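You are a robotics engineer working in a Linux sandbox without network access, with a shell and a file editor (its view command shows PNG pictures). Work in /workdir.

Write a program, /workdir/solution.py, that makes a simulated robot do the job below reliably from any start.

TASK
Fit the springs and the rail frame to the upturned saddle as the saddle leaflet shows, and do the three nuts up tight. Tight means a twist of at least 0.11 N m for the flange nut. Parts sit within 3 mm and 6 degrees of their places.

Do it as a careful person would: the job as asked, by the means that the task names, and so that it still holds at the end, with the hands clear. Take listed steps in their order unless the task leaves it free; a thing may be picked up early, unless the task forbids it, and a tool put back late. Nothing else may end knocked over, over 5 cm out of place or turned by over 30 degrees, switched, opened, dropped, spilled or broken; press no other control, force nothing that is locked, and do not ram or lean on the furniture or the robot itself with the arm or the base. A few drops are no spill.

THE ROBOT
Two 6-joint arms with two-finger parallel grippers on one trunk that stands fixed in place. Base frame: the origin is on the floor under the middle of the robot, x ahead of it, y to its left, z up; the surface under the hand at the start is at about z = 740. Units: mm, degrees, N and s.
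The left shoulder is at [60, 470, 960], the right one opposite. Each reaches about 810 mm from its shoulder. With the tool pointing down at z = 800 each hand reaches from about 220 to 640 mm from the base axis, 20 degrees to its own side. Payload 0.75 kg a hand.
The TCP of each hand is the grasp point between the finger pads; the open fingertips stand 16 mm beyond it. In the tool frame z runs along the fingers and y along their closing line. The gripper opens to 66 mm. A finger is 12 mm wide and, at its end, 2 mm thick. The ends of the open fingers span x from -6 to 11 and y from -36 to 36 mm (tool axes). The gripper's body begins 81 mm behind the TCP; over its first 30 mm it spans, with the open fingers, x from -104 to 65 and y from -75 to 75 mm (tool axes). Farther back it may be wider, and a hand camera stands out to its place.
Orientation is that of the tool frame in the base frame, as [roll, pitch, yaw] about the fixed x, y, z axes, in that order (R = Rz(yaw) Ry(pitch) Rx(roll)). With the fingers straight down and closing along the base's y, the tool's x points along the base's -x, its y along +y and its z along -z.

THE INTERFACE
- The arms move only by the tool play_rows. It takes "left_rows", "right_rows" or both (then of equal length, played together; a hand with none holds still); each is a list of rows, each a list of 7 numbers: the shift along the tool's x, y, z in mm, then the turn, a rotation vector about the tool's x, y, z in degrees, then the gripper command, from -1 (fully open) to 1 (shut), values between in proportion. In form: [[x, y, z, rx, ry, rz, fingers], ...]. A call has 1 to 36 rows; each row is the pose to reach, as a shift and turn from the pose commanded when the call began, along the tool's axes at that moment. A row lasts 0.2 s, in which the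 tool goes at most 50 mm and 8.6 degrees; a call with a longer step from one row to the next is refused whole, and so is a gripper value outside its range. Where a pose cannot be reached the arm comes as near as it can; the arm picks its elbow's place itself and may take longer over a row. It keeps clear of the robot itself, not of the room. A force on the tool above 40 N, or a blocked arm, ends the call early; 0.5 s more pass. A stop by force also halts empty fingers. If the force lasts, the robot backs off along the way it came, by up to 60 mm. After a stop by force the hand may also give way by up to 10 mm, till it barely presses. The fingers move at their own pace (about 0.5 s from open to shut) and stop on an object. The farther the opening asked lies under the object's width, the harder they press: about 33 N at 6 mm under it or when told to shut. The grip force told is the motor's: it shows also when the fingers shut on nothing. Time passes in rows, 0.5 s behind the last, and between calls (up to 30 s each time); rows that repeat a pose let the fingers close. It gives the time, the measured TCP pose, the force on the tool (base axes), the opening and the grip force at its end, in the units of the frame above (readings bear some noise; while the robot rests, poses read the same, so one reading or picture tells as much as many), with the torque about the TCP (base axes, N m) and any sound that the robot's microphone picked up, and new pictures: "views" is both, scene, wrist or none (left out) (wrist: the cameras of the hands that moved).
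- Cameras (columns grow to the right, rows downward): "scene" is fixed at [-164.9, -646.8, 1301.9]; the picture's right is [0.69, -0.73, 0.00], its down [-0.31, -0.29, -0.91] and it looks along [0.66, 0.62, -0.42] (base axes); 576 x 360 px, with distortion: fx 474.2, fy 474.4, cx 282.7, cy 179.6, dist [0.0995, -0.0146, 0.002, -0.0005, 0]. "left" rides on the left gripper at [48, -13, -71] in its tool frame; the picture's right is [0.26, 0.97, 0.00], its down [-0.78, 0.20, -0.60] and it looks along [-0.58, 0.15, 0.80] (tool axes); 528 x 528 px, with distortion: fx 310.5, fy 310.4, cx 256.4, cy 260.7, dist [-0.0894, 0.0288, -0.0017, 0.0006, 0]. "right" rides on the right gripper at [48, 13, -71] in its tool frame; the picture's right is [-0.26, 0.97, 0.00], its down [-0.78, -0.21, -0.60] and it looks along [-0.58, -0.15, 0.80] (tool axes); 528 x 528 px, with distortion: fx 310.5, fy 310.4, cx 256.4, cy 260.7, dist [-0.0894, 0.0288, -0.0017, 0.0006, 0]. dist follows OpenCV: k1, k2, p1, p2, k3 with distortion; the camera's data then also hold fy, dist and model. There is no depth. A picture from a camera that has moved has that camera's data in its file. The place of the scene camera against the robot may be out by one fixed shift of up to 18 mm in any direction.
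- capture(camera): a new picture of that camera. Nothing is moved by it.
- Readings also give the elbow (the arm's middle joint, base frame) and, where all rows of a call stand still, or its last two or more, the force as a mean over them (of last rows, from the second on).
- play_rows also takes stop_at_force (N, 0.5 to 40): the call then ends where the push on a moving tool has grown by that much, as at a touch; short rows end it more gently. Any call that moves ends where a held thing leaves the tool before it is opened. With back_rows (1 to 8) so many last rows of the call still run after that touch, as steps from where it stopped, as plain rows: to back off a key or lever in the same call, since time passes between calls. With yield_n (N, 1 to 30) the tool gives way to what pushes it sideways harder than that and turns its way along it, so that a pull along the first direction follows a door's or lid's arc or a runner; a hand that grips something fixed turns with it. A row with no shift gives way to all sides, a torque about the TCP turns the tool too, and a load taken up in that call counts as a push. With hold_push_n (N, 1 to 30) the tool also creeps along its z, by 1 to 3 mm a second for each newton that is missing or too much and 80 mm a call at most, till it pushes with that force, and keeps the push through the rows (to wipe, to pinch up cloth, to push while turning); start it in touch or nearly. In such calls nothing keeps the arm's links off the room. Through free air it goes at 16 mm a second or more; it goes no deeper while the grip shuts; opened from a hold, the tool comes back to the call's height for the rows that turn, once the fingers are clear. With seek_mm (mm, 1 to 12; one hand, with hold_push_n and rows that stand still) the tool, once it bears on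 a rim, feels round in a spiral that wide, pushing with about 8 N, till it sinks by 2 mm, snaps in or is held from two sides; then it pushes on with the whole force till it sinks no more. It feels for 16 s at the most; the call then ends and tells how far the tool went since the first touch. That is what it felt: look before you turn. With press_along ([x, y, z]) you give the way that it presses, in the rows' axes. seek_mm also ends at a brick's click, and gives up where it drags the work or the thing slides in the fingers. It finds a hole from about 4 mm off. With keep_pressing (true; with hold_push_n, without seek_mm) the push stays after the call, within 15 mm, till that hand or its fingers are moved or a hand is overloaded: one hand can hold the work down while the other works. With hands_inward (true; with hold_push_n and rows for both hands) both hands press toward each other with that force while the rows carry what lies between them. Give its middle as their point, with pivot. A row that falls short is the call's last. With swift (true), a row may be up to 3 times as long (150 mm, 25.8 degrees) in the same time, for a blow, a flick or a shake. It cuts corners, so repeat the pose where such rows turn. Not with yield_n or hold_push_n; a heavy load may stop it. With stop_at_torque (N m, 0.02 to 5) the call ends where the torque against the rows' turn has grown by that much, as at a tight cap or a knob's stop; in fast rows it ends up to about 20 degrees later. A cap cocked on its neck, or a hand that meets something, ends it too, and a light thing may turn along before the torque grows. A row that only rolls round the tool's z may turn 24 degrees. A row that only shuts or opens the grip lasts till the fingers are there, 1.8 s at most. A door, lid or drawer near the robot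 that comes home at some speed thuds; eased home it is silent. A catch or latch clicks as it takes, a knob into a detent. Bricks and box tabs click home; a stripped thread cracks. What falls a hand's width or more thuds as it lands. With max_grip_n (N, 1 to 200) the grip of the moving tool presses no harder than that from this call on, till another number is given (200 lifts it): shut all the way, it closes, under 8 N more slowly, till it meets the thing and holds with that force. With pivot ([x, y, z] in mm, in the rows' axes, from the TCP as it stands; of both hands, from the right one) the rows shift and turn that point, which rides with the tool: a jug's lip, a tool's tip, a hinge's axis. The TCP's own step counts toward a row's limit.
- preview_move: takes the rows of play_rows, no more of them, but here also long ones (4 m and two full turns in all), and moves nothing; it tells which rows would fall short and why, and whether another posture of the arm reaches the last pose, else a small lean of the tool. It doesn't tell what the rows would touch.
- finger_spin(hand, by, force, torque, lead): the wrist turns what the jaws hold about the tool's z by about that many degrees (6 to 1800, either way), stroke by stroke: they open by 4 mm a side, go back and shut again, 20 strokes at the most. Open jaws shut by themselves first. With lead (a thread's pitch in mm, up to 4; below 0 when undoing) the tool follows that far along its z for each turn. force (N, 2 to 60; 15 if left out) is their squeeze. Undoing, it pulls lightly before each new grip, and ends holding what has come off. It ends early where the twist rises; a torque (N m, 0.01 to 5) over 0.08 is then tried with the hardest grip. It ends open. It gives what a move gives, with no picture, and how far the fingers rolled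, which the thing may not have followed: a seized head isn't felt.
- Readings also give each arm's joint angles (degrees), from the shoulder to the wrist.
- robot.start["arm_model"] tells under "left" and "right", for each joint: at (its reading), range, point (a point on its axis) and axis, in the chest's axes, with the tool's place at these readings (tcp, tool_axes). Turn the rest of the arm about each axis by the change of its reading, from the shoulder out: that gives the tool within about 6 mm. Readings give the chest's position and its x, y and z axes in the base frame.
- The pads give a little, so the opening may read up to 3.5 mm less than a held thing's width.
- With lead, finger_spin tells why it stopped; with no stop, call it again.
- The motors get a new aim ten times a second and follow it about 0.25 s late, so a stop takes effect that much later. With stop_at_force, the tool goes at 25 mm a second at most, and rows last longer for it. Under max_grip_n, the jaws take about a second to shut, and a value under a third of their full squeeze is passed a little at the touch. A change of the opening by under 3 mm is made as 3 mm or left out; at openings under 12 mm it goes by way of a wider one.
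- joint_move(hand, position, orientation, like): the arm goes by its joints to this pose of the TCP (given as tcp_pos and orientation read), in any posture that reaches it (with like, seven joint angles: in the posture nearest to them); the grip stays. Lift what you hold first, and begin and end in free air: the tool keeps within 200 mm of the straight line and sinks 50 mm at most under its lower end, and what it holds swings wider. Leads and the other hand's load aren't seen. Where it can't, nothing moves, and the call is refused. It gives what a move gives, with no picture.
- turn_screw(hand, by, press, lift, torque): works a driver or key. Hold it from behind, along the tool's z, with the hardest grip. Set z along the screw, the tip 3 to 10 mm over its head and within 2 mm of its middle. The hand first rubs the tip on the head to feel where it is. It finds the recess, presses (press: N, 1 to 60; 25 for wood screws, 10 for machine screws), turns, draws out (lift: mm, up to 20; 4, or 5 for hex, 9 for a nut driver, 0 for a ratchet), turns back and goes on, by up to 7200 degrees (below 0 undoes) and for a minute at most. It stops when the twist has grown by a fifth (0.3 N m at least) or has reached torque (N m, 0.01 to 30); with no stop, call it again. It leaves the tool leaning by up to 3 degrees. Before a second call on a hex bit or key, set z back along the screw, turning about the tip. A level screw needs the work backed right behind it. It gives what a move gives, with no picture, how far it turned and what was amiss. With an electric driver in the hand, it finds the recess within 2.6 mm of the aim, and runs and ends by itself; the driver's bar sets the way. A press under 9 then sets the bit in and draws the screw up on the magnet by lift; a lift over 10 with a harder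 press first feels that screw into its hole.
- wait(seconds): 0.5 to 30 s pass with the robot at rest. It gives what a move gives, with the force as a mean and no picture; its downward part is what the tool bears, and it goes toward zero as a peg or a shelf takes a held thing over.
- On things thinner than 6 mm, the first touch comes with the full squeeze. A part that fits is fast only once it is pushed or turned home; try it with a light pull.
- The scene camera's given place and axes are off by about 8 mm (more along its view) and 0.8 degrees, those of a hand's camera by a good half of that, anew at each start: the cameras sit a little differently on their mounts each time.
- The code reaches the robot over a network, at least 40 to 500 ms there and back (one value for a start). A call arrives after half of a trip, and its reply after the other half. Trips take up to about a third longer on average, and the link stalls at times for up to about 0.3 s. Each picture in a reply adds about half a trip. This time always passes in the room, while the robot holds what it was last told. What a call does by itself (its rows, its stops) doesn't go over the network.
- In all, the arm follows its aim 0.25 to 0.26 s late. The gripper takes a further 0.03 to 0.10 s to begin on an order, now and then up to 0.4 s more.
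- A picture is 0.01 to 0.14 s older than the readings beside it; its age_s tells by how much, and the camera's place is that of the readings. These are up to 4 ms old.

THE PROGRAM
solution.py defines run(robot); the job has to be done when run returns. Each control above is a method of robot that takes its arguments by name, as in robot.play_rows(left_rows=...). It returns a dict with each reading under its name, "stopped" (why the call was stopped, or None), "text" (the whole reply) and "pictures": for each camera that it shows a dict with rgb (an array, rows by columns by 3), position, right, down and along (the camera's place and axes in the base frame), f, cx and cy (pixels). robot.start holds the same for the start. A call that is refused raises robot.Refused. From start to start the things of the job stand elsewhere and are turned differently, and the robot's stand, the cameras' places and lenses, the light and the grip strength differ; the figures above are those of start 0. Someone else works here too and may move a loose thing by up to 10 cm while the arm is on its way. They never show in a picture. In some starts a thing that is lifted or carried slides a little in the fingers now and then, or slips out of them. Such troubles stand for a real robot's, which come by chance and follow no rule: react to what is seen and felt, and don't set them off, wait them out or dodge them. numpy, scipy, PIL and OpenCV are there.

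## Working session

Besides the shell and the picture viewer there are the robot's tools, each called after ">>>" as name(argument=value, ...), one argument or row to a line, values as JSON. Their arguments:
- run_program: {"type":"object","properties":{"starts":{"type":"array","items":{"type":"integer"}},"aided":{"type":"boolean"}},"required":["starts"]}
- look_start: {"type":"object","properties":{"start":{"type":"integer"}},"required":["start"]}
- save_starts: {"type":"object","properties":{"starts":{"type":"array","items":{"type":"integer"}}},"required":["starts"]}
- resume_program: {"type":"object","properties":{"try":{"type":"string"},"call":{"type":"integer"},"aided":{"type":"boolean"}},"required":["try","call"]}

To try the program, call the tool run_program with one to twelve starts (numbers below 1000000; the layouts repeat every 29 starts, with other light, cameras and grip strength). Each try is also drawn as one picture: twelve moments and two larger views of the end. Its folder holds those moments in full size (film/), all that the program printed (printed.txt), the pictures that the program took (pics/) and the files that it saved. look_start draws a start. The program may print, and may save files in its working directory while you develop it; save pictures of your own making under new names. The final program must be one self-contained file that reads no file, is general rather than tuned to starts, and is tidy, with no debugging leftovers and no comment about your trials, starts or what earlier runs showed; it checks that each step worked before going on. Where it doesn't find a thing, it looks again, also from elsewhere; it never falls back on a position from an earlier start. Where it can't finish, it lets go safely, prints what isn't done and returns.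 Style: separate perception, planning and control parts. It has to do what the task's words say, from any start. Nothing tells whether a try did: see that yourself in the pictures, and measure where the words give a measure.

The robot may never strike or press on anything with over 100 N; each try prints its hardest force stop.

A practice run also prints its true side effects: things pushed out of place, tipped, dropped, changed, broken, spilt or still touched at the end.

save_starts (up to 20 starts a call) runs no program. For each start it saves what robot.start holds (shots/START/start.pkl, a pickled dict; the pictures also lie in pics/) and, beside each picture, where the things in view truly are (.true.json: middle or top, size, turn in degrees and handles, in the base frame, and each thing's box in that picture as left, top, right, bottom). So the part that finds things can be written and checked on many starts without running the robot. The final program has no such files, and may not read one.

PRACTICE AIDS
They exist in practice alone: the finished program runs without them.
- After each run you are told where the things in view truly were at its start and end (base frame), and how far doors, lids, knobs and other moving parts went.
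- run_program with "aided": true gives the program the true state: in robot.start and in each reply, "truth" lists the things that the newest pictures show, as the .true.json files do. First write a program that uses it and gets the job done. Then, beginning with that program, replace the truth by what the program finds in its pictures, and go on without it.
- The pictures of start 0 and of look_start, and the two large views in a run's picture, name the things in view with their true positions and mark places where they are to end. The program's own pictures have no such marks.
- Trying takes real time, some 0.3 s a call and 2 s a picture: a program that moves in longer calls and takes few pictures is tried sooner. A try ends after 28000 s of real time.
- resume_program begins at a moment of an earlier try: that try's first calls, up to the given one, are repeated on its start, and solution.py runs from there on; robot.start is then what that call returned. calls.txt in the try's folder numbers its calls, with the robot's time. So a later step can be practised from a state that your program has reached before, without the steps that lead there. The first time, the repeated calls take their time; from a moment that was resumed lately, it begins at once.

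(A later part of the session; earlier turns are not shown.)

```bash
cd /workdir && cat src/90_job.py
```

```text
# ======================================================================================
# The job
# ======================================================================================


class Job:
    PATIENCE = 8        # setbacks in one step
    OVERVIEWS = [(450, 40), (450, -80), (450, 160), (520, 0), (400, -40)]       # base frame
    SIGHTS = {"left": [(-120, 130), (70, 130), (70, 310), (-120, 330)],
              "right": [(-120, -60), (80, -40), (70, -240), (-100, -300)]}
    CLOSE_SIGHTS = [(x, y) for x, ys in ((-165, range(-360, 361, 144)), (-25, range(360, -361, -144)),
                                         (115, range(-360, 361, 144))) for y in ys]
    LOOKS = ((FRAME,), (LARGE_SPRING,), (LOWER_CUP, UPPER_CUP), (BRACE,), (NOSE_SPRING,), (NUT,))

    def __init__(self, robot):
        self.scene = Scene()
        self.arms = [Arm(robot, side, self.scene) for side in ("left", "right")]
        self.steps, self.slack_nuts = leaflet_steps(), []
        self.handling, self.surveyed, self.trouble = None, False, None

    def undone(self):
        return ([f"the {step.name} is not fitted" for step in self.steps]
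                + [f"the {step.name} is not tight" for step, _ in self.slack_nuts])

    def run(self):
        setbacks = 0
        while self.undone() and setbacks < self.PATIENCE:
            try:
                if setbacks:
                    self.recover()
                self.handling = None
                if self.steps:
                    self.fit_next(setbacks)
                else:
                    self.tighten_next(setbacks)
                setbacks = 0
            except (Setback, np.linalg.LinAlgError) as setback:
                print(f"Setback: {setback}.")
                setbacks, self.surveyed = setbacks + 1, False
                if self.handling:
                    arm, aimed = self.handling.arm, self.handling.aimed
                    self.scene.shunned.append((arm, aimed))
                    self.trouble = on_floor(arm.tip if arm.held else carry(aimed, FINGERTIP))
        self.stand_clear()

    # ---- looking

    def orient(self, arm):
        """Finds the board from above, if the arm has lost it or not yet seen it."""
        if arm.oriented:
            return
        arm.errors = ArmErrors(arm.linkage, arm.mount, np.eye(4))
        known = [carry(inverse(other.errors.base), (-25, 20, 0))[:2] for other in self.arms if other.oriented]
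        for index, (x, y) in enumerate(known + self.OVERVIEWS):
            tool = viewpoint(arm, np.array([x, y, TABLE_Z + 30]), 330, 20 * (index % 3))
            if tool is not None and not arm.oriented:
                arm.jump(tool)
                arm.look(place=False)
                arm.find_board()
        if not arm.oriented:
            raise Setback("the saddle cannot be found")

    def survey(self, effort, known=()):
        """Finds the loose parts anew; looks closer, and from other sides, while one that is needed is missing."""
        pictures = []
        for arm in self.arms:
            self.make_room(arm)
            if not arm.oriented:
                self.orient(arm)
                pictures.append(arm.see())
            pictures += self.view(arm, [(x, y, 10) for x, y in self.SIGHTS[arm.side]], 300, 0)
        trouble = self.trouble if effort else None
        if trouble is not None:
            pictures += self.close_views(trouble)
        self.scene.loose = list(known)
        self.list_parts(pictures, trouble)
        for arm, sign in zip(self.arms, (1, -1)):
            if any(self.missing(kinds) > 0 for kinds in self.LOOKS):
                self.make_room(arm)
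                sights = [(x, y, 10) for x, y in self.CLOSE_SIGHTS if sign * y > 0]
                pictures = pictures[-14:] + self.view(arm, sights, 230, (30, -30, 0)[effort % 3])
                self.list_parts(pictures, None)
        self.surveyed = True

    def list_parts(self, pictures, trouble):
        """Lists the needed parts that the pictures show plainly; for the rest, looks closely wherever they may be."""
        scene = self.scene
        leads = {kinds: scene.discover(kinds[0], pictures, self.missing(kinds)) for kinds in self.LOOKS if self.missing(kinds) > 0}
        for kinds, guesses in leads.items():
            for guess in guesses[:self.missing(kinds) + 1]:
                if self.missing(kinds) > 0 and not scene.overlaps(guess):
                    pictures = pictures + self.close_views(guess.middle)
                    scene.discover_near(kinds[0], pictures, self.missing(kinds), guess.middle, 45)
            if self.missing(kinds) > 0 and trouble is not None:
                scene.discover_near(kinds[0], pictures, self.missing(kinds), trouble, 110)

    def close_views(self, point):
        """Pictures of a point from above and from two sides."""
        for arm in sorted(self.arms, key=lambda arm: length(arm.shoulder - point) + length(arm.tip - point) / 2):
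            self.make_room(arm)
            self.orient(arm)
            pictures = [picture for turn_by, lean in ((-55, 15), (0, -5), (55, 15))
                        for picture in self.view(arm, [point], 190, turn_by, lean)]
            if pictures:
                return pictures
        return [arm.look()]

    def view(self, arm, points, distance, turn_by=0.0, lean=-5.0):
        tools = [viewpoint(arm, np.array(point, float), distance, turn_by, lean) for point in points]
        balls, arm.grip = self.scene.obstacles(), -1.0
        return [arm.travel(tool, 15, look=True) for tool in tools
                if tool is not None and clearance(arm.hand, tool, (FULL_OPENING,), balls) > 12]

    def inspect(self, part):
        """Looks closely, from several sides, for a part that may be on the saddle. Gives its pose, or None."""
        where, top = None, part.top
        if not part.sharp:
            return self.scene.find_on_saddle(part, self.close_views(top))
        arms = sorted(self.arms, key=lambda arm: length(arm.tip - top))
        for arm, (distance, turn_by) in itertools.product(arms, ((165, 0), (185, 45))):
            self.make_room(arm)
            self.orient(arm)
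            for picture in self.view(arm, [top], distance, turn_by):
                seen = self.scene.find_on_saddle(part, [picture])
                if seen is not None and sits(seen, part.pose):
                    return seen
                if seen is not None and seen[2, 3] > part.pose[2, 3] - 2:
                    where = seen
        return where

    def missing(self, kinds):
        return sum(step.kind in kinds for step in self.steps) - sum(part.kind in kinds for part in self.scene.loose)

    # ---- working

    def fit_next(self, effort):
        step, misplaced = self.steps[0], []
        if step.tried and effort:
            part = Part(step.kind, self.scene.saddle.pose @ step.place)
            part.pose = self.inspect(part)
            if self.accept(step, part):
                return
            misplaced = [] if part.pose is None else [part]
        if not self.surveyed or not any(part.kind is step.kind for part in self.scene.loose):
            self.survey(effort, misplaced)
        part, picture = self.bring(step, misplaced or self.parts_for(step))
        part.pose = shifted(part.pose, (self.scene.saddle.pose @ step.place - part.pose)[:3, 3])
        part.pose = self.scene.find_on_saddle(part, [picture] + ([] if part.sharp else self.close_views(part.top)))
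        if not self.accept(step, part):
            raise Setback(f"the {step.name} is not seen in its place")

    def parts_for(self, step):
        """The loose parts that will do for a step; if none lies the right way up, one is turned over."""
        kinds = next(kinds for kinds in self.LOOKS if step.kind in kinds)
        for _ in range(4):
            parts = [part for part in self.scene.loose if part.kind is step.kind and part.upright]
            spares = [part for part in self.scene.loose
                      if part.kind is step.kind or (part.kind in kinds and self.missing([part.kind]) < 0)]
            if parts:
                return parts
            move = plan_tipping(self.scene, self.arms, [part for part in spares if part.kind in TIPPING_GRIPS])
            if move is None:
                break
            self.take(move).tip_out()
            spot = on_floor(move.goal[:3, 3])
            self.scene.discover_near(kinds[0], self.close_views(spot), 1, spot, 70)
        raise Setback(f"no {step.kind.name} is found that can be put the right way up")

    def bring(self, step, parts):
        """Puts one of the parts on the saddle, if need be by way of rests on the board. Gives it, and a picture of it."""
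        for _ in range(4):
            place = raised(self.scene.saddle.pose @ step.place, step.drop)
            plan = plan_move(self.scene, self.arms, parts, place, step.gates[0] + 12)
            if plan is None:
                break
            move, direct = plan
            handling = self.take(move)
            if direct:
                return handling.part, handling.put_on(step)
            handling.set_down(move.goal)
        raise Setback(f"the {step.kind.name} cannot be brought to its place")

    def take(self, move):
        self.make_room(move.arm)
        self.handling = Handling(move)
        self.handling.take()
        return self.handling

    def accept(self, step, part):
        """Counts the step as done if the part was seen in its place, and tells whether it was."""
        if part.pose is None or not sits(part.pose, self.scene.saddle.pose @ step.place):
            return False
        self.scene.add_fitted(part, step.place)
        self.steps.remove(step)
        if part.kind is NUT:
            self.slack_nuts.append((step, part))
        return True

    def tighten_next(self, effort):
        step, nut = self.slack_nuts[0]
        for arm in self.arms:
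            if not arm.oriented:
                self.make_room(arm)
                self.orient(arm)
        if effort and self.inspect(nut) is None:
            self.scene.fitted.remove(nut)
            self.trouble = on_floor(nut.middle)
            self.steps.append(self.slack_nuts.pop(0)[0])
            raise Setback(f"the {step.name} is not there any more")
        strokes = Strokes(self.scene, self.arms, nut)
        if np.isinf(strokes.cost):
            raise Setback(f"the {step.name} cannot be reached")
        self.make_room(strokes.arm)
        Tightening(strokes, nut).run()
        self.slack_nuts.pop(0)

    # ---- keeping out of the way

    def park(self, arm):
        home = tool_at(np.array([300.0, 380.0 if arm.side == "left" else -380.0, 990.0]), 0)
        if length((arm.linkage.tool(arm.joints) - home)[:3, 3]) < 60:
            return
        if arm.oriented:
            arm.travel(arm.errors.base @ home, 25)
        else:
            arm.jump(arm.errors.base @ home)

    def make_room(self, arm):
        for other in self.arms:
            if other is not arm:
                self.park(other)

    def recover(self):
        """Frees both hands and lifts them clear of the work."""
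        for arm in self.arms:
            if arm.held and self.handling.gripped:
                arm.rise(max(125 - (arm.tool @ arm.hold)[2, 3], 5))
                self.orient(arm)
                self.set_aside(arm)
            elif arm.held or arm.grip > 0.9:
                arm.held = None
                arm.set_opening(min(arm.opening + 14, FULL_OPENING))
            if arm.lag.astray or arm.tip[2] < 135:
                arm.rise(max(135 - arm.tip[2], 10))

    def set_aside(self, arm):
        move = self.handling.move

        def cost(berth):
            return berth.leaving[self.arms.index(arm), move.family] + length((berth.where[:3, 3] - arm.tip)[:2]) / 150

        berths = [berth.examine(self.scene) for berth in sorted(rests(self.scene, move.source), key=cost)[:6]]
        self.handling.set_down(move.goal_at(min(berths + [move.source], key=cost)))

    def stand_clear(self):
        for _ in range(3):
            try:
                self.recover()
                for arm in self.arms:
                    self.park(arm)
                return
            except (Setback, np.linalg.LinAlgError) as setback:
                print(f"Setback: {setback}.")


def run(robot):
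    job = Job(robot)
    job.run()
    undone = job.undone()
    print("Not done: " + "; ".join(undone) + "." if undone else "The saddle is assembled and its three nuts are tight.")
```

```bash
cd /workdir && cat src/10_geometry.py src/20_solids.py src/30_picture.py
```

```text
import copy
import itertools
from collections import namedtuple
from functools import cached_property

import cv2
import numpy as np
from scipy.interpolate import CubicSpline
from scipy.linalg import block_diag
from scipy.spatial import ConvexHull
from scipy.spatial.transform import Rotation


# ======================================================================================
# Geometry (mm and degrees; a pose is a 4 x 4 matrix)
# ======================================================================================

X_AXIS, Y_AXIS, Z_AXIS = np.eye(3)


def unit(v):
    v = np.asarray(v, float)
    return v / np.maximum(np.linalg.norm(v, axis=-1, keepdims=True), 1e-9)


def length(v):
    return float(np.linalg.norm(v))


def turn(rotvec):
    return cv2.Rodrigues(np.radians(np.asarray(rotvec, float)))[0]


def rotvec_of(matrix):
    return Rotation.from_matrix(matrix[:3, :3]).as_rotvec(degrees=True)


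def pose(place=(0, 0, 0), rotation=None):
    matrix = np.eye(4)
    matrix[:3, 3] = place
    if rotation is not None:
        matrix[:3, :3] = rotation
    return matrix


def flat_pose(x, y, z, yaw=0.0):
    return pose((x, y, z), turn(yaw * Z_AXIS))


def inverse(matrix):
    return pose(-matrix[:3, :3].T @ matrix[:3, 3], matrix[:3, :3].T)


def carry(matrix, points):
    return np.asarray(points, float) @ matrix[:3, :3].T + matrix[:3, 3]


def nudged(matrix, twist):
    """The pose shifted by twist[:3] and turned about its own origin by twist[3:]."""
    return pose(matrix[:3, 3] + twist[:3], turn(twist[3:]) @ matrix[:3, :3])


def twist_between(start, end):
    return np.r_[end[:3, 3] - start[:3, 3], rotvec_of(end[:3, :3] @ start[:3, :3].T)]


def shifted(matrix, shift):
    return pose(matrix[:3, 3] + shift, matrix[:3, :3])


def turned_about(matrix, point, rotvec):
    rotation = turn(rotvec)
    return pose(point + rotation @ (matrix[:3, 3] - point), rotation @ matrix[:3, :3])


def angle_between(a, b):
    return float(np.degrees(np.arctan2(length(np.cross(a, b)), np.dot(a, b))))


def swing(a, b):
    """The shortest rotation vector that takes direction a to direction b."""
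    return unit(np.cross(a, b)) * angle_between(a, b)


def bearing(v):
    return float(np.degrees(np.arctan2(v[1], v[0])))


def wrapped(angle, period=360.0):
    return (angle + period / 2) % period - period / 2


def circle(count):
    angles = (np.arange(count) + 0.5) * 2 * np.pi / count
    return np.c_[np.cos(angles), np.sin(angles), np.zeros(count)]


def along(start, end, step):
    count = max(1, int(round(length(np.subtract(end, start)) / step)))
    return start + (np.arange(count)[:, None] + 0.5) / count * np.subtract(end, start)


# ======================================================================================
# Solids: each gives its outline as seen from an eye, and where rays strike it
# ======================================================================================

DARK, LIGHT, IRON, STEEL, BRASS, COIL = range(6)    # how a solid stands out from what is behind it
WIRE, HOLE, CREASE = range(6, 9)                    # marks on a body: a bright line, a dark spot, any edge


def grazing(points, tangents, outward, eye, rounding):
    """Outline points of a rounded edge, with the normals of their planes through the eye."""
    normals = unit(np.cross(tangents, points - eye))
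    normals *= np.where(np.sum(normals * outward, 1) < 0, -1.0, 1.0)[:, None]
    return points + rounding * normals, normals


def wall_outline(base, outward, low, high, eye, rounding):
    """The outline of an upright wall: its far edge where it faces the eye, else its near one."""
    near, far = (high, low) if eye[2] > (low + high) / 2 else (low, high)
    facing = np.sum((eye - base) * outward, 1) > 0
    points = base - rounding * outward
    heights = np.where(facing, far, near)
    points[:, 2] = heights + rounding * np.sign((low + high) / 2 - heights)
    return (*grazing(points, np.cross(Z_AXIS, outward), outward, eye, rounding), facing)


def slab_span(eye, rays, low, high):
    rise = np.where(np.abs(rays[:, 2]) < 1e-6, 1e-6, rays[:, 2])
    a, b = (low - eye[2]) / rise, (high - eye[2]) / rise
    return np.maximum(np.minimum(a, b), 0.0), np.maximum(a, b)


class Rod:
    def __init__(self, start, end, radius, look, step=2.5):
        self.start, self.end = np.array(start, float), np.array(end, float)
        self.radius, self.look = radius, look
        self.axis, self.span = unit(self.end - self.start), length(self.end - self.start)
        self.line = along(self.start, self.end, step)

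    def outline(self, eye):
        side = unit(np.cross(self.axis, self.line - eye))
        normals = np.r_[side, -side]
        return np.r_[self.line, self.line] + self.radius * normals, normals

    def strike(self, eye, rays):
        offset, slant = self.start - eye, rays @ self.axis
        place = (slant * (rays @ offset) - offset @ self.axis) / np.maximum(1 - slant ** 2, 1e-6)
        nearest = offset + np.clip(place, 0, self.span)[:, None] * self.axis
        depth = np.sum(nearest * rays, 1)
        gap = np.sum(nearest ** 2, 1) - depth ** 2
        return np.where((gap < self.radius ** 2) & (depth > 0), depth, np.inf)

    def surface(self):
        return self.line, np.full(len(self.line), self.radius)


class Disc:
    """An upright cylinder, with or without a bore. edges: which of its edges show well."""

    def __init__(self, x, y, radius, low, high, look, bore=0.0, rounding=0.0, edges=("rim",), step=2.0):
        self.centre, self.radius, self.low, self.high = np.array([x, y, 0.0]), radius, low, high
        self.look, self.bore, self.rounding, self.edges = look, bore, rounding, edges
        self.ring = circle(max(10, int(round(2 * np.pi * radius / step))))
        self.flank = Rod((x, y, low), (x, y, high), radius, look)

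    def outline(self, eye):
        pieces = [(np.zeros((0, 3)), np.zeros((0, 3)))]
        if "rim" in self.edges or "top" in self.edges:
            points, normals, facing = wall_outline(self.centre + self.radius * self.ring, self.ring,
                                                   self.low, self.high, eye, self.rounding)
            keep = np.ones_like(facing) if "rim" in self.edges else ~facing
            pieces.append((points[keep], normals[keep]))
        if "flank" in self.edges and length((eye - self.centre)[:2]) > 2 * self.radius:
            pieces.append(self.flank.outline(eye))
        if "bore" in self.edges:
            ring = circle(16)
            pieces.append(wall_outline(self.centre + self.bore * ring, -ring, self.low, self.high, eye, 0)[:2])
        return tuple(np.concatenate(column) for column in zip(*pieces))

    def strike(self, eye, rays):
        enter, leave = slab_span(eye, rays, self.low, self.high)
        offset, flat = (eye - self.centre)[:2], rays[:, :2]
        speed, lead = np.maximum(np.sum(flat ** 2, 1), 1e-9), flat @ offset

        def radius2(depth):
            return offset @ offset + 2 * lead * depth + speed * depth ** 2

        nearest = np.clip(-lead / speed, enter, np.maximum(leave, enter))
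        struck = (leave > enter) & (radius2(nearest) < self.radius ** 2)
        struck &= np.maximum(radius2(enter), radius2(leave)) > self.bore ** 2
        side = (-lead - np.sqrt(np.maximum(lead ** 2 - speed * (offset @ offset - self.radius ** 2), 0))) / speed
        return np.where(struck, np.maximum(enter, side), np.inf)

    def surface(self):
        levels = np.linspace(self.low, self.high, 2 + int((self.high - self.low) / 6))
        rings = [self.centre + self.radius * self.ring[::2] + z * Z_AXIS for z in levels]
        rings.append(self.centre + self.radius / 2 * self.ring[::3] + self.high * Z_AXIS)
        points = np.concatenate(rings)
        return points, np.zeros(len(points))


class Ring:
    """A round mark on whichever of a body's level faces is turned to the eye. side: 1 its near part, -1 its far part."""

    def __init__(self, x, y, radius, low, high, look, side=0, step=2.0):
        self.centre, self.radius, self.low, self.high = np.array([x, y, 0.0]), radius, low, high
        self.look, self.side = look, side
        self.ring = circle(max(12, int(round(2 * np.pi * radius / step))))

    def outline(self, eye):
        points = self.centre + self.radius * self.ring + (self.high if eye[2] > self.low else self.low) * Z_AXIS
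        keep = self.side * np.sum(unit(eye - points) * self.ring, 1) >= 0.05 * abs(self.side)
        return grazing(points[keep], np.cross(Z_AXIS, self.ring[keep]), self.ring[keep], eye, 0)

    def strike(self, eye, rays):
        return np.full(len(rays), np.inf)

    def surface(self):
        return np.zeros((0, 3)), np.zeros(0)


class Prism:
    """An upright prism over a polygon that is given anticlockwise."""

    def __init__(self, corners, low, high, look, rounding=0.0, edges=("rim",), step=2.5):
        self.corners = np.c_[np.array(corners, float), np.zeros(len(corners))]
        self.low, self.high, self.look, self.rounding, self.edges = low, high, look, rounding, edges
        self.sides = np.roll(self.corners, -1, 0) - self.corners
        lines = [along(a, a + side, step) for a, side in zip(self.corners, self.sides)]
        self.base = np.concatenate(lines)
        self.outward = np.repeat(unit(np.cross(self.sides, Z_AXIS)), [len(line) for line in lines], 0)

    def outline(self, eye):
        points, normals, facing = wall_outline(self.base, self.outward, self.low, self.high, eye, self.rounding)
        keep = np.full(len(points), "rim" in self.edges) | (~facing & ("top" in self.edges))
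        return points[keep], normals[keep]

    def covers(self, points):
        above = self.corners[:, 1] > points[:, 1:2]
        run = self.sides[:, 0] / np.where(np.abs(self.sides[:, 1]) < 1e-9, 1e-9, self.sides[:, 1])
        crossing = self.corners[:, 0] + (points[:, 1:2] - self.corners[:, 1]) * run > points[:, :1]
        return np.sum((above != np.roll(above, -1, 1)) & crossing, 1) % 2 == 1

    def strike(self, eye, rays):
        enter, leave = slab_span(eye, rays, self.low, self.high)
        struck = np.full(len(rays), np.inf)
        for share in (1.0, 0.5, 0.0):
            depth = enter + share * (leave - enter)
            struck = np.where((leave > enter) & self.covers(eye + depth[:, None] * rays), depth, struck)
        return struck

    def surface(self):
        points = np.r_[self.base + self.low * Z_AXIS, self.base + self.high * Z_AXIS]
        return points, np.zeros(len(points))


class Skirt:
    """The saddle's wall, whose top is a round bead along a closed curve."""

    look = DARK

    def __init__(self, half_curve, height, radius, count=200):
        half = np.array(half_curve, float)
        knots = np.r_[half, half[-2::-1] * (-1, 1)]
        steps = np.r_[0, np.cumsum(np.linalg.norm(np.diff(knots, axis=0), axis=1))]
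        spline = CubicSpline(steps, knots, bc_type="periodic")
        places = np.arange(count) * steps[-1] / count
        self.line = np.c_[spline(places), np.full(count, height)]
        self.tangents = unit(np.c_[spline(places, 1), np.zeros(count)])
        self.outward = np.cross(self.tangents, Z_AXIS)
        self.height, self.radius = height, radius
        self.outer = Prism((self.line + radius * self.outward)[::4, :2], 0, height, DARK)
        self.inner = Prism((self.line - radius * self.outward)[::4, :2], 0, height, DARK)

    def outline(self, eye):
        sight = unit(self.line - eye)
        lean = np.sum(sight * self.outward, 1)
        side = np.sign(lean)[:, None] * self.outward
        points, normals = grazing(self.line, self.tangents, side, eye, self.radius)
        keep = (lean > 0.2) | (lean < -0.08)
        return points[keep], normals[keep]

    def strike(self, eye, rays):
        enter, leave = slab_span(eye, rays, 0.0, self.height)
        top, foot = eye + enter[:, None] * rays, eye + leave[:, None] * rays
        floor = top + (foot - top) * 0.3
        inside = self.inner.covers(top) & self.inner.covers(floor)
        struck = (self.outer.covers(top) | self.outer.covers(floor) | self.outer.covers(foot)) & ~inside
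        return np.where(struck & (leave > enter), enter, np.inf)

    def surface(self):
        return self.line, np.full(len(self.line), self.radius)


class Hull:
    """The convex hull of some points; it only hides and obstructs."""

    def __init__(self, points):
        self.planes = np.unique(np.round(ConvexHull(points).equations, 6), axis=0)

    def hides(self, eye, rays, margin):
        height, rate = self.planes[:, :3] @ eye + self.planes[:, 3] - margin, rays @ self.planes[:, :3].T
        depth = -height / np.where(np.abs(rate) < 1e-9, 1e-9, rate)
        return np.where(rate < 0, depth, 0).max(1) < np.where(rate >= 0, depth, np.inf).min(1)

    def distance(self, points):
        return (self.planes[:, :3] @ points.T + self.planes[:, 3:]).max(0)


def box(x0, x1, y0, y1):
    return [(x0, y0), (x1, y0), (x1, y1), (x0, y1)]


def mirrored(half):
    """A polygon or point set from its half at x >= 0."""
    return list(half) + [(-x, y) for x, y in half[::-1] if x > 0]


class Body:
    """Solids that move as one. Its pose is None while its place is unknown."""

    def __init__(self, solids, where=None):
        self.solids, self.pose = solids, where
        self.sharp = solids[0].look != COIL     # whether its outline is fine enough to steer by

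    def outline(self, eye):
        local = carry(inverse(self.pose), eye)
        pieces = [solid.outline(local) for solid in self.solids]
        looks = np.repeat([solid.look for solid in self.solids], [len(points) for points, _ in pieces])
        points, normals = (np.concatenate(column) for column in zip(*pieces))
        return carry(self.pose, points), normals @ self.pose[:3, :3].T, looks

    def strikes(self, eye, rays):
        local, turned = carry(inverse(self.pose), eye), rays @ self.pose[:3, :3]
        return [(solid.look, solid.strike(local, turned)) for solid in self.solids]

    def surface(self):
        points, radii = (np.concatenate(column) for column in zip(*(solid.surface() for solid in self.solids)))
        return carry(self.pose, points), radii

    def at(self, where):
        return Body(self.solids, where)


# ======================================================================================
# Perception: pictures, their edges, and poses fitted to the edges
# ======================================================================================


class Picture:
    """A hand camera's picture. Its pose (x right, y down, z along the view) is set from outside."""

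    def __init__(self, data):
        self.size = np.array(np.shape(data["rgb"])[1::-1])
        self.focal = np.array([data["f"], data.get("fy", data["f"])], float)
        self.centre = np.array([data["cx"], data["cy"]], float)
        self.dist = np.array(data.get("dist", np.zeros(5)), float)
        self.pose = np.eye(4)
        self.free = np.ones(self.size[::-1], bool)      # where the fingers are not
        self.wood, self.evidence = 0.4, {}              # the warmth of the board in it; layers made from that
        red, green, blue = cv2.split(cv2.GaussianBlur(np.asarray(data["rgb"], np.float32), (0, 0), 0.6))
        self.bright, self.blue = (red + green) / 2 + 12, blue + 12
        self.yellow = 2.1 * np.log(green + 12) - 1.1 * np.log(red + 12) - np.log(self.blue)     # high on brass, not on leather

    @property
    def eye(self):
        return self.pose[:3, 3]

    @cached_property
    def warm(self):
        """High on brass, middling on wood and leather, low on iron and steel, in light and shade alike."""
        return np.log(self.bright / self.blue)

    def coil_layers(self, width):
        """With gaps of that many pixels closed: the warmth, and the depth of the fine pattern."""
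        brush = cv2.getStructuringElement(cv2.MORPH_ELLIPSE, (int(width) | 1,) * 2)
        level = np.log(self.bright + 12)
        pattern = cv2.morphologyEx(level, cv2.MORPH_CLOSE, brush) - cv2.morphologyEx(level, cv2.MORPH_OPEN, brush)
        return cv2.morphologyEx(self.warm, cv2.MORPH_OPEN, brush), pattern

    def project(self, points):
        """Pixels of points; points that are not well ahead of the lens land far outside."""
        local = (np.asarray(points, float) - self.eye) @ self.pose[:3, :3]
        depth = np.maximum(local[..., 2], 1e-3)
        x, y = local[..., 0] / depth, local[..., 1] / depth
        r2 = x * x + y * y
        ahead = r2 < 2.6
        x, y, r2 = np.where(ahead, x, 0), np.where(ahead, y, 0), np.where(ahead, r2, 0)
        k1, k2, p1, p2, k3 = self.dist
        gain = 1 + r2 * (k1 + r2 * (k2 + r2 * k3))
        bent = np.stack([x * gain + 2 * p1 * x * y + p2 * (r2 + 2 * x * x),
                         y * gain + 2 * p2 * x * y + p1 * (r2 + 2 * y * y)], -1)
        return np.where(ahead[..., None], bent * self.focal + self.centre, -1e4)

    def rays(self, pixels):
        matrix = np.array([[self.focal[0], 0, self.centre[0]], [0, self.focal[1], self.centre[1]], [0, 0, 1]])
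        flat = cv2.undistortPointsIter(np.asarray(pixels, float).reshape(-1, 1, 2), matrix, self.dist,
                                       None, None, (cv2.TERM_CRITERIA_COUNT, 12, 0)).reshape(-1, 2)
        return unit(np.c_[flat, np.ones(len(flat))]) @ self.pose[:3, :3].T

    def framed(self, pixels, border=4):
        return np.all((pixels >= border) & (pixels < self.size - 1 - border), -1)

    def shows(self, pixels):
        column, row = np.moveaxis(np.clip(np.rint(pixels), 0, self.size - 1).astype(int), -1, 0)
        return self.framed(pixels) & self.free[row, column]

    @staticmethod
    def sample(layer, pixels):
        pixels = pixels.astype(np.float32)
        return cv2.remap(layer, pixels[..., 0], pixels[..., 1], cv2.INTER_LINEAR, borderMode=cv2.BORDER_REPLICATE)

    def edge_strength(self, pixels, looks, grain):
        """Along each row of pixels (half a grain apart, going outward): how much it looks like that edge."""
        def slope(layer, relative):
            values = self.sample(layer, pixels)
            return (values[:, 2:] - values[:, :-2]) / (cv2.blur(values, (21, 1))[:, 1:-1] + 8 if relative else 1)

        def soft(layer):
            return cv2.GaussianBlur(layer, (0, 0), 0.7 * grain)

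        rise = coil = wire = slope(self.bright, True)
        warming = rise - slope(self.blue, True)
        contrast = 0.3 * np.abs(rise)
        if np.any((looks == COIL) | (looks == WIRE)):
            warmth, pattern = self.coil_layers(np.clip(7 * grain, 7, 25))
            coil = 1.5 * slope(soft(warmth), False) - 0.4 * slope(soft(pattern), False)
            shine = np.log(self.sample(soft(self.blue), pixels) + 20)
            wire = 0.5 * (shine - cv2.blur(shine, (15, 1)))[:, 1:-1]
        return np.choose(looks[:, None], [rise, -rise, warming + 0.4 * rise + 0.5 * contrast,
                                          1.3 * warming + contrast * np.clip(1 + 40 * warming, 0, 1),
                                          -1.3 * warming + contrast * np.clip(1 - 40 * warming, 0, 1),
                                          coil, wire, rise, np.abs(rise)])


class Edges:
    """Outline points in one picture, each with the edges found across it."""

    CANDIDATES, FAINTEST, CLEAR = 3, 0.02, 0.07

    def __init__(self, picture, points, normals, looks, owners=None):
        self.picture, self.points, self.normals, self.looks, self.owners = picture, points, normals, looks, owners
        self.pixels = picture.project(points)
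        across = (picture.project(points + 0.05 * normals) - self.pixels) / 0.05
        scale, rough = np.maximum(np.linalg.norm(across, axis=1), 1e-3), (looks == COIL) | (looks == WIRE)
        self.grain = max(1.0, 0.9 * np.median(scale[rough])) if rough.any() else 1.0    # springs have no fine outline
        self.scale = scale / np.where(rough, self.grain, 1.0)
        self.across = across / self.scale[:, None]

    def search(self, reach):
        """The offsets of the strongest edges within reach (pixels), and the trust in each."""
        if not len(self.points):
            return np.zeros((2, 0, self.CANDIDATES))
        steps = np.arange(-2 * reach - 8, 2 * reach + 9) / 2
        strength = self.picture.edge_strength(self.pixels[:, None] + steps[:, None] * self.across[:, None],
                                              self.looks, self.grain)
        strength = cv2.GaussianBlur(strength, (5, 1), 1.0)[:, 6:-6]
        before, here, after = strength[:, :-2], strength[:, 1:-1], strength[:, 2:]
        peaks = np.where((here >= before) & (here > after) & (here > self.FAINTEST), here, 0)
        places = steps[8:-8] + 0.25 * (after - before) / np.maximum(2 * here - before - after, 1e-9)
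        best = np.argsort(-peaks, axis=1)[:, :self.CANDIDATES]
        strengths = np.take_along_axis(peaks, best, 1)
        trust = np.minimum(strengths / self.CLEAR, 1) * np.sqrt(strengths / np.maximum(strengths[:, :1], 1e-6))
        return np.where(strengths > 0, np.take_along_axis(places, best, 1), 1e3), trust

    def brightness(self, offset):
        """The mean brightness that many pixels outside the outline."""
        return self.picture.sample(self.picture.bright, (self.pixels + offset * self.across)[None]).mean()

    def slopes(self, centre):
        """Pixels that the outline moves per mm of shift and per degree of turn about centre."""
        return self.scale[:, None] * np.c_[self.normals, np.radians(np.cross(self.points - centre, self.normals))]


def clear_edges(picture, bodies, others):
    """The bodies' outlines where they are in the picture, unhidden and not inside their own body."""
    outlines = [body.outline(picture.eye) for body in bodies]
    owners = np.repeat(np.arange(len(bodies)), [len(outline[0]) for outline in outlines])
    points, normals, looks = (np.concatenate(column) for column in zip(*outlines))
    keep = np.flatnonzero(picture.shows(picture.project(points)))
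    depth = np.linalg.norm(points[keep] - picture.eye, axis=1)
    beside = points[keep] + normals[keep] * (0.7 + 2.0 * depth / picture.focal[0])[:, None]
    rays, clear = unit(beside - picture.eye), np.ones(len(keep), bool)
    for index, body in enumerate(list(bodies) + list(others)):
        for look, struck in body.strikes(picture.eye, rays):
            alike = (looks[keep] == look) & (look != LIGHT) & ((owners[keep] == index) | (look == COIL))
            behind = (struck > depth - 0.5) | ((looks[keep] >= WIRE) & (owners[keep] == index))
            clear &= behind & ~(alike & np.isfinite(struck))
    against_room = (rays[:, 2] > -0.25) & (looks[keep] < COIL)      # the room may be of any colour
    looks[keep[against_room]] = CREASE
    keep = keep[clear]
    return Edges(picture, points[keep], normals[keep], looks[keep], owners[keep])


class Fit:
    """The poses near `starts` whose outlines lie best on edges.

    sight(*poses) gives pairs of Edges and their slopes; the columns of `spread` are one-sigma twists.
    share: the part of the outline that lies on an edge; count: its points; covariance: of the twists.
    """

    GUESSES, POINT_WEIGHT = 500, 0.7

    def __init__(self, sight, starts, spread):
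        self.sight, self.starts, self.spread = sight, starts, spread
        self.steps, self.information = np.zeros(spread.shape[1]), np.eye(spread.shape[1])
        self.share, self.count = 0.0, 0
        reach = self._look(None)
        if reach > 5:
            self._search(reach)
            self._look(5)
        for tolerances in ((3.0, 2.0, 1.5), (1.2, 1.0, 1.0)):
            if self.count:
                self.steps = self._descend(self.steps, tolerances)
                self._look(4)
        if self.count:
            self.steps = self._descend(self.steps, (1.0, 1.0))
            self.share = float(np.mean(self._match(self.steps[None], 1.5)[1]))
        self.pose = self.poses[0]
        self.covariance = spread @ np.linalg.inv(self.information) @ spread.T
        self.support = self.share * self.count

    @property
    def poses(self):
        return [nudged(start, twist) for start, twist in zip(self.starts, (self.spread @ self.steps).reshape(-1, 6))]

    def _look(self, reach):
        self.origin = self.steps
        views = self.sight(*self.poses)
        self.slopes = np.concatenate([slopes for _, slopes in views]) @ self.spread
        self.count = len(self.slopes)
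        if not self.count:
            return 0
        reach = reach or int(np.clip(2.5 * np.percentile(np.linalg.norm(self.slopes, axis=1), 85) + 1, 4, 40))
        self.offsets, self.trust = np.concatenate([edges.search(reach) for edges, _ in views], 1)
        return reach

    def _match(self, steps, tolerance, every=1):
        misses = self.offsets[::every] - ((steps - self.origin) @ self.slopes[::every].T)[..., None]
        weights = self.trust[::every] / (1 + (misses / tolerance) ** 2) ** 2
        best = np.argmax(weights, -1)[..., None]
        return np.take_along_axis(misses, best, -1)[..., 0], np.take_along_axis(weights, best, -1)[..., 0]

    def _descend(self, steps, tolerances):
        for tolerance in tolerances:
            misses, weights = (row[0] for row in self._match(steps[None], tolerance))
            weights = weights * self.POINT_WEIGHT / tolerance ** 2
            self.information = np.eye(len(steps)) + self.slopes.T @ (self.slopes * weights[:, None])
            steps = steps + np.linalg.solve(self.information, self.slopes.T @ (weights * misses) - steps)
        return steps

    def _search(self, reach):
        guesses = np.random.default_rng(0).normal(0, 1.15, (self.GUESSES, len(self.steps)))
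        guesses[0] = 0
        wide = 1.5 + reach / 6
        scores = self._match(guesses, wide, 1 + self.count // 250)[1].sum(1)
        tolerances = np.geomspace(wide, 1.5, 7)
        ends = np.array([self._descend(guess, tolerances) for guess in guesses[np.argsort(-scores)[:8]]])
        self.steps = ends[np.argmax(self._match(ends, 2.0)[1].sum(1) - 0.5 * np.sum(ends ** 2, 1))]


def fit_body(body, pictures, others, spread):
    def sight(where):
        views = [clear_edges(picture, [body.at(where)], others) for picture in pictures]
        return [(edges, edges.slopes(where[:3, 3])) for edges in views]

    return Fit(sight, [body.pose], spread)
```

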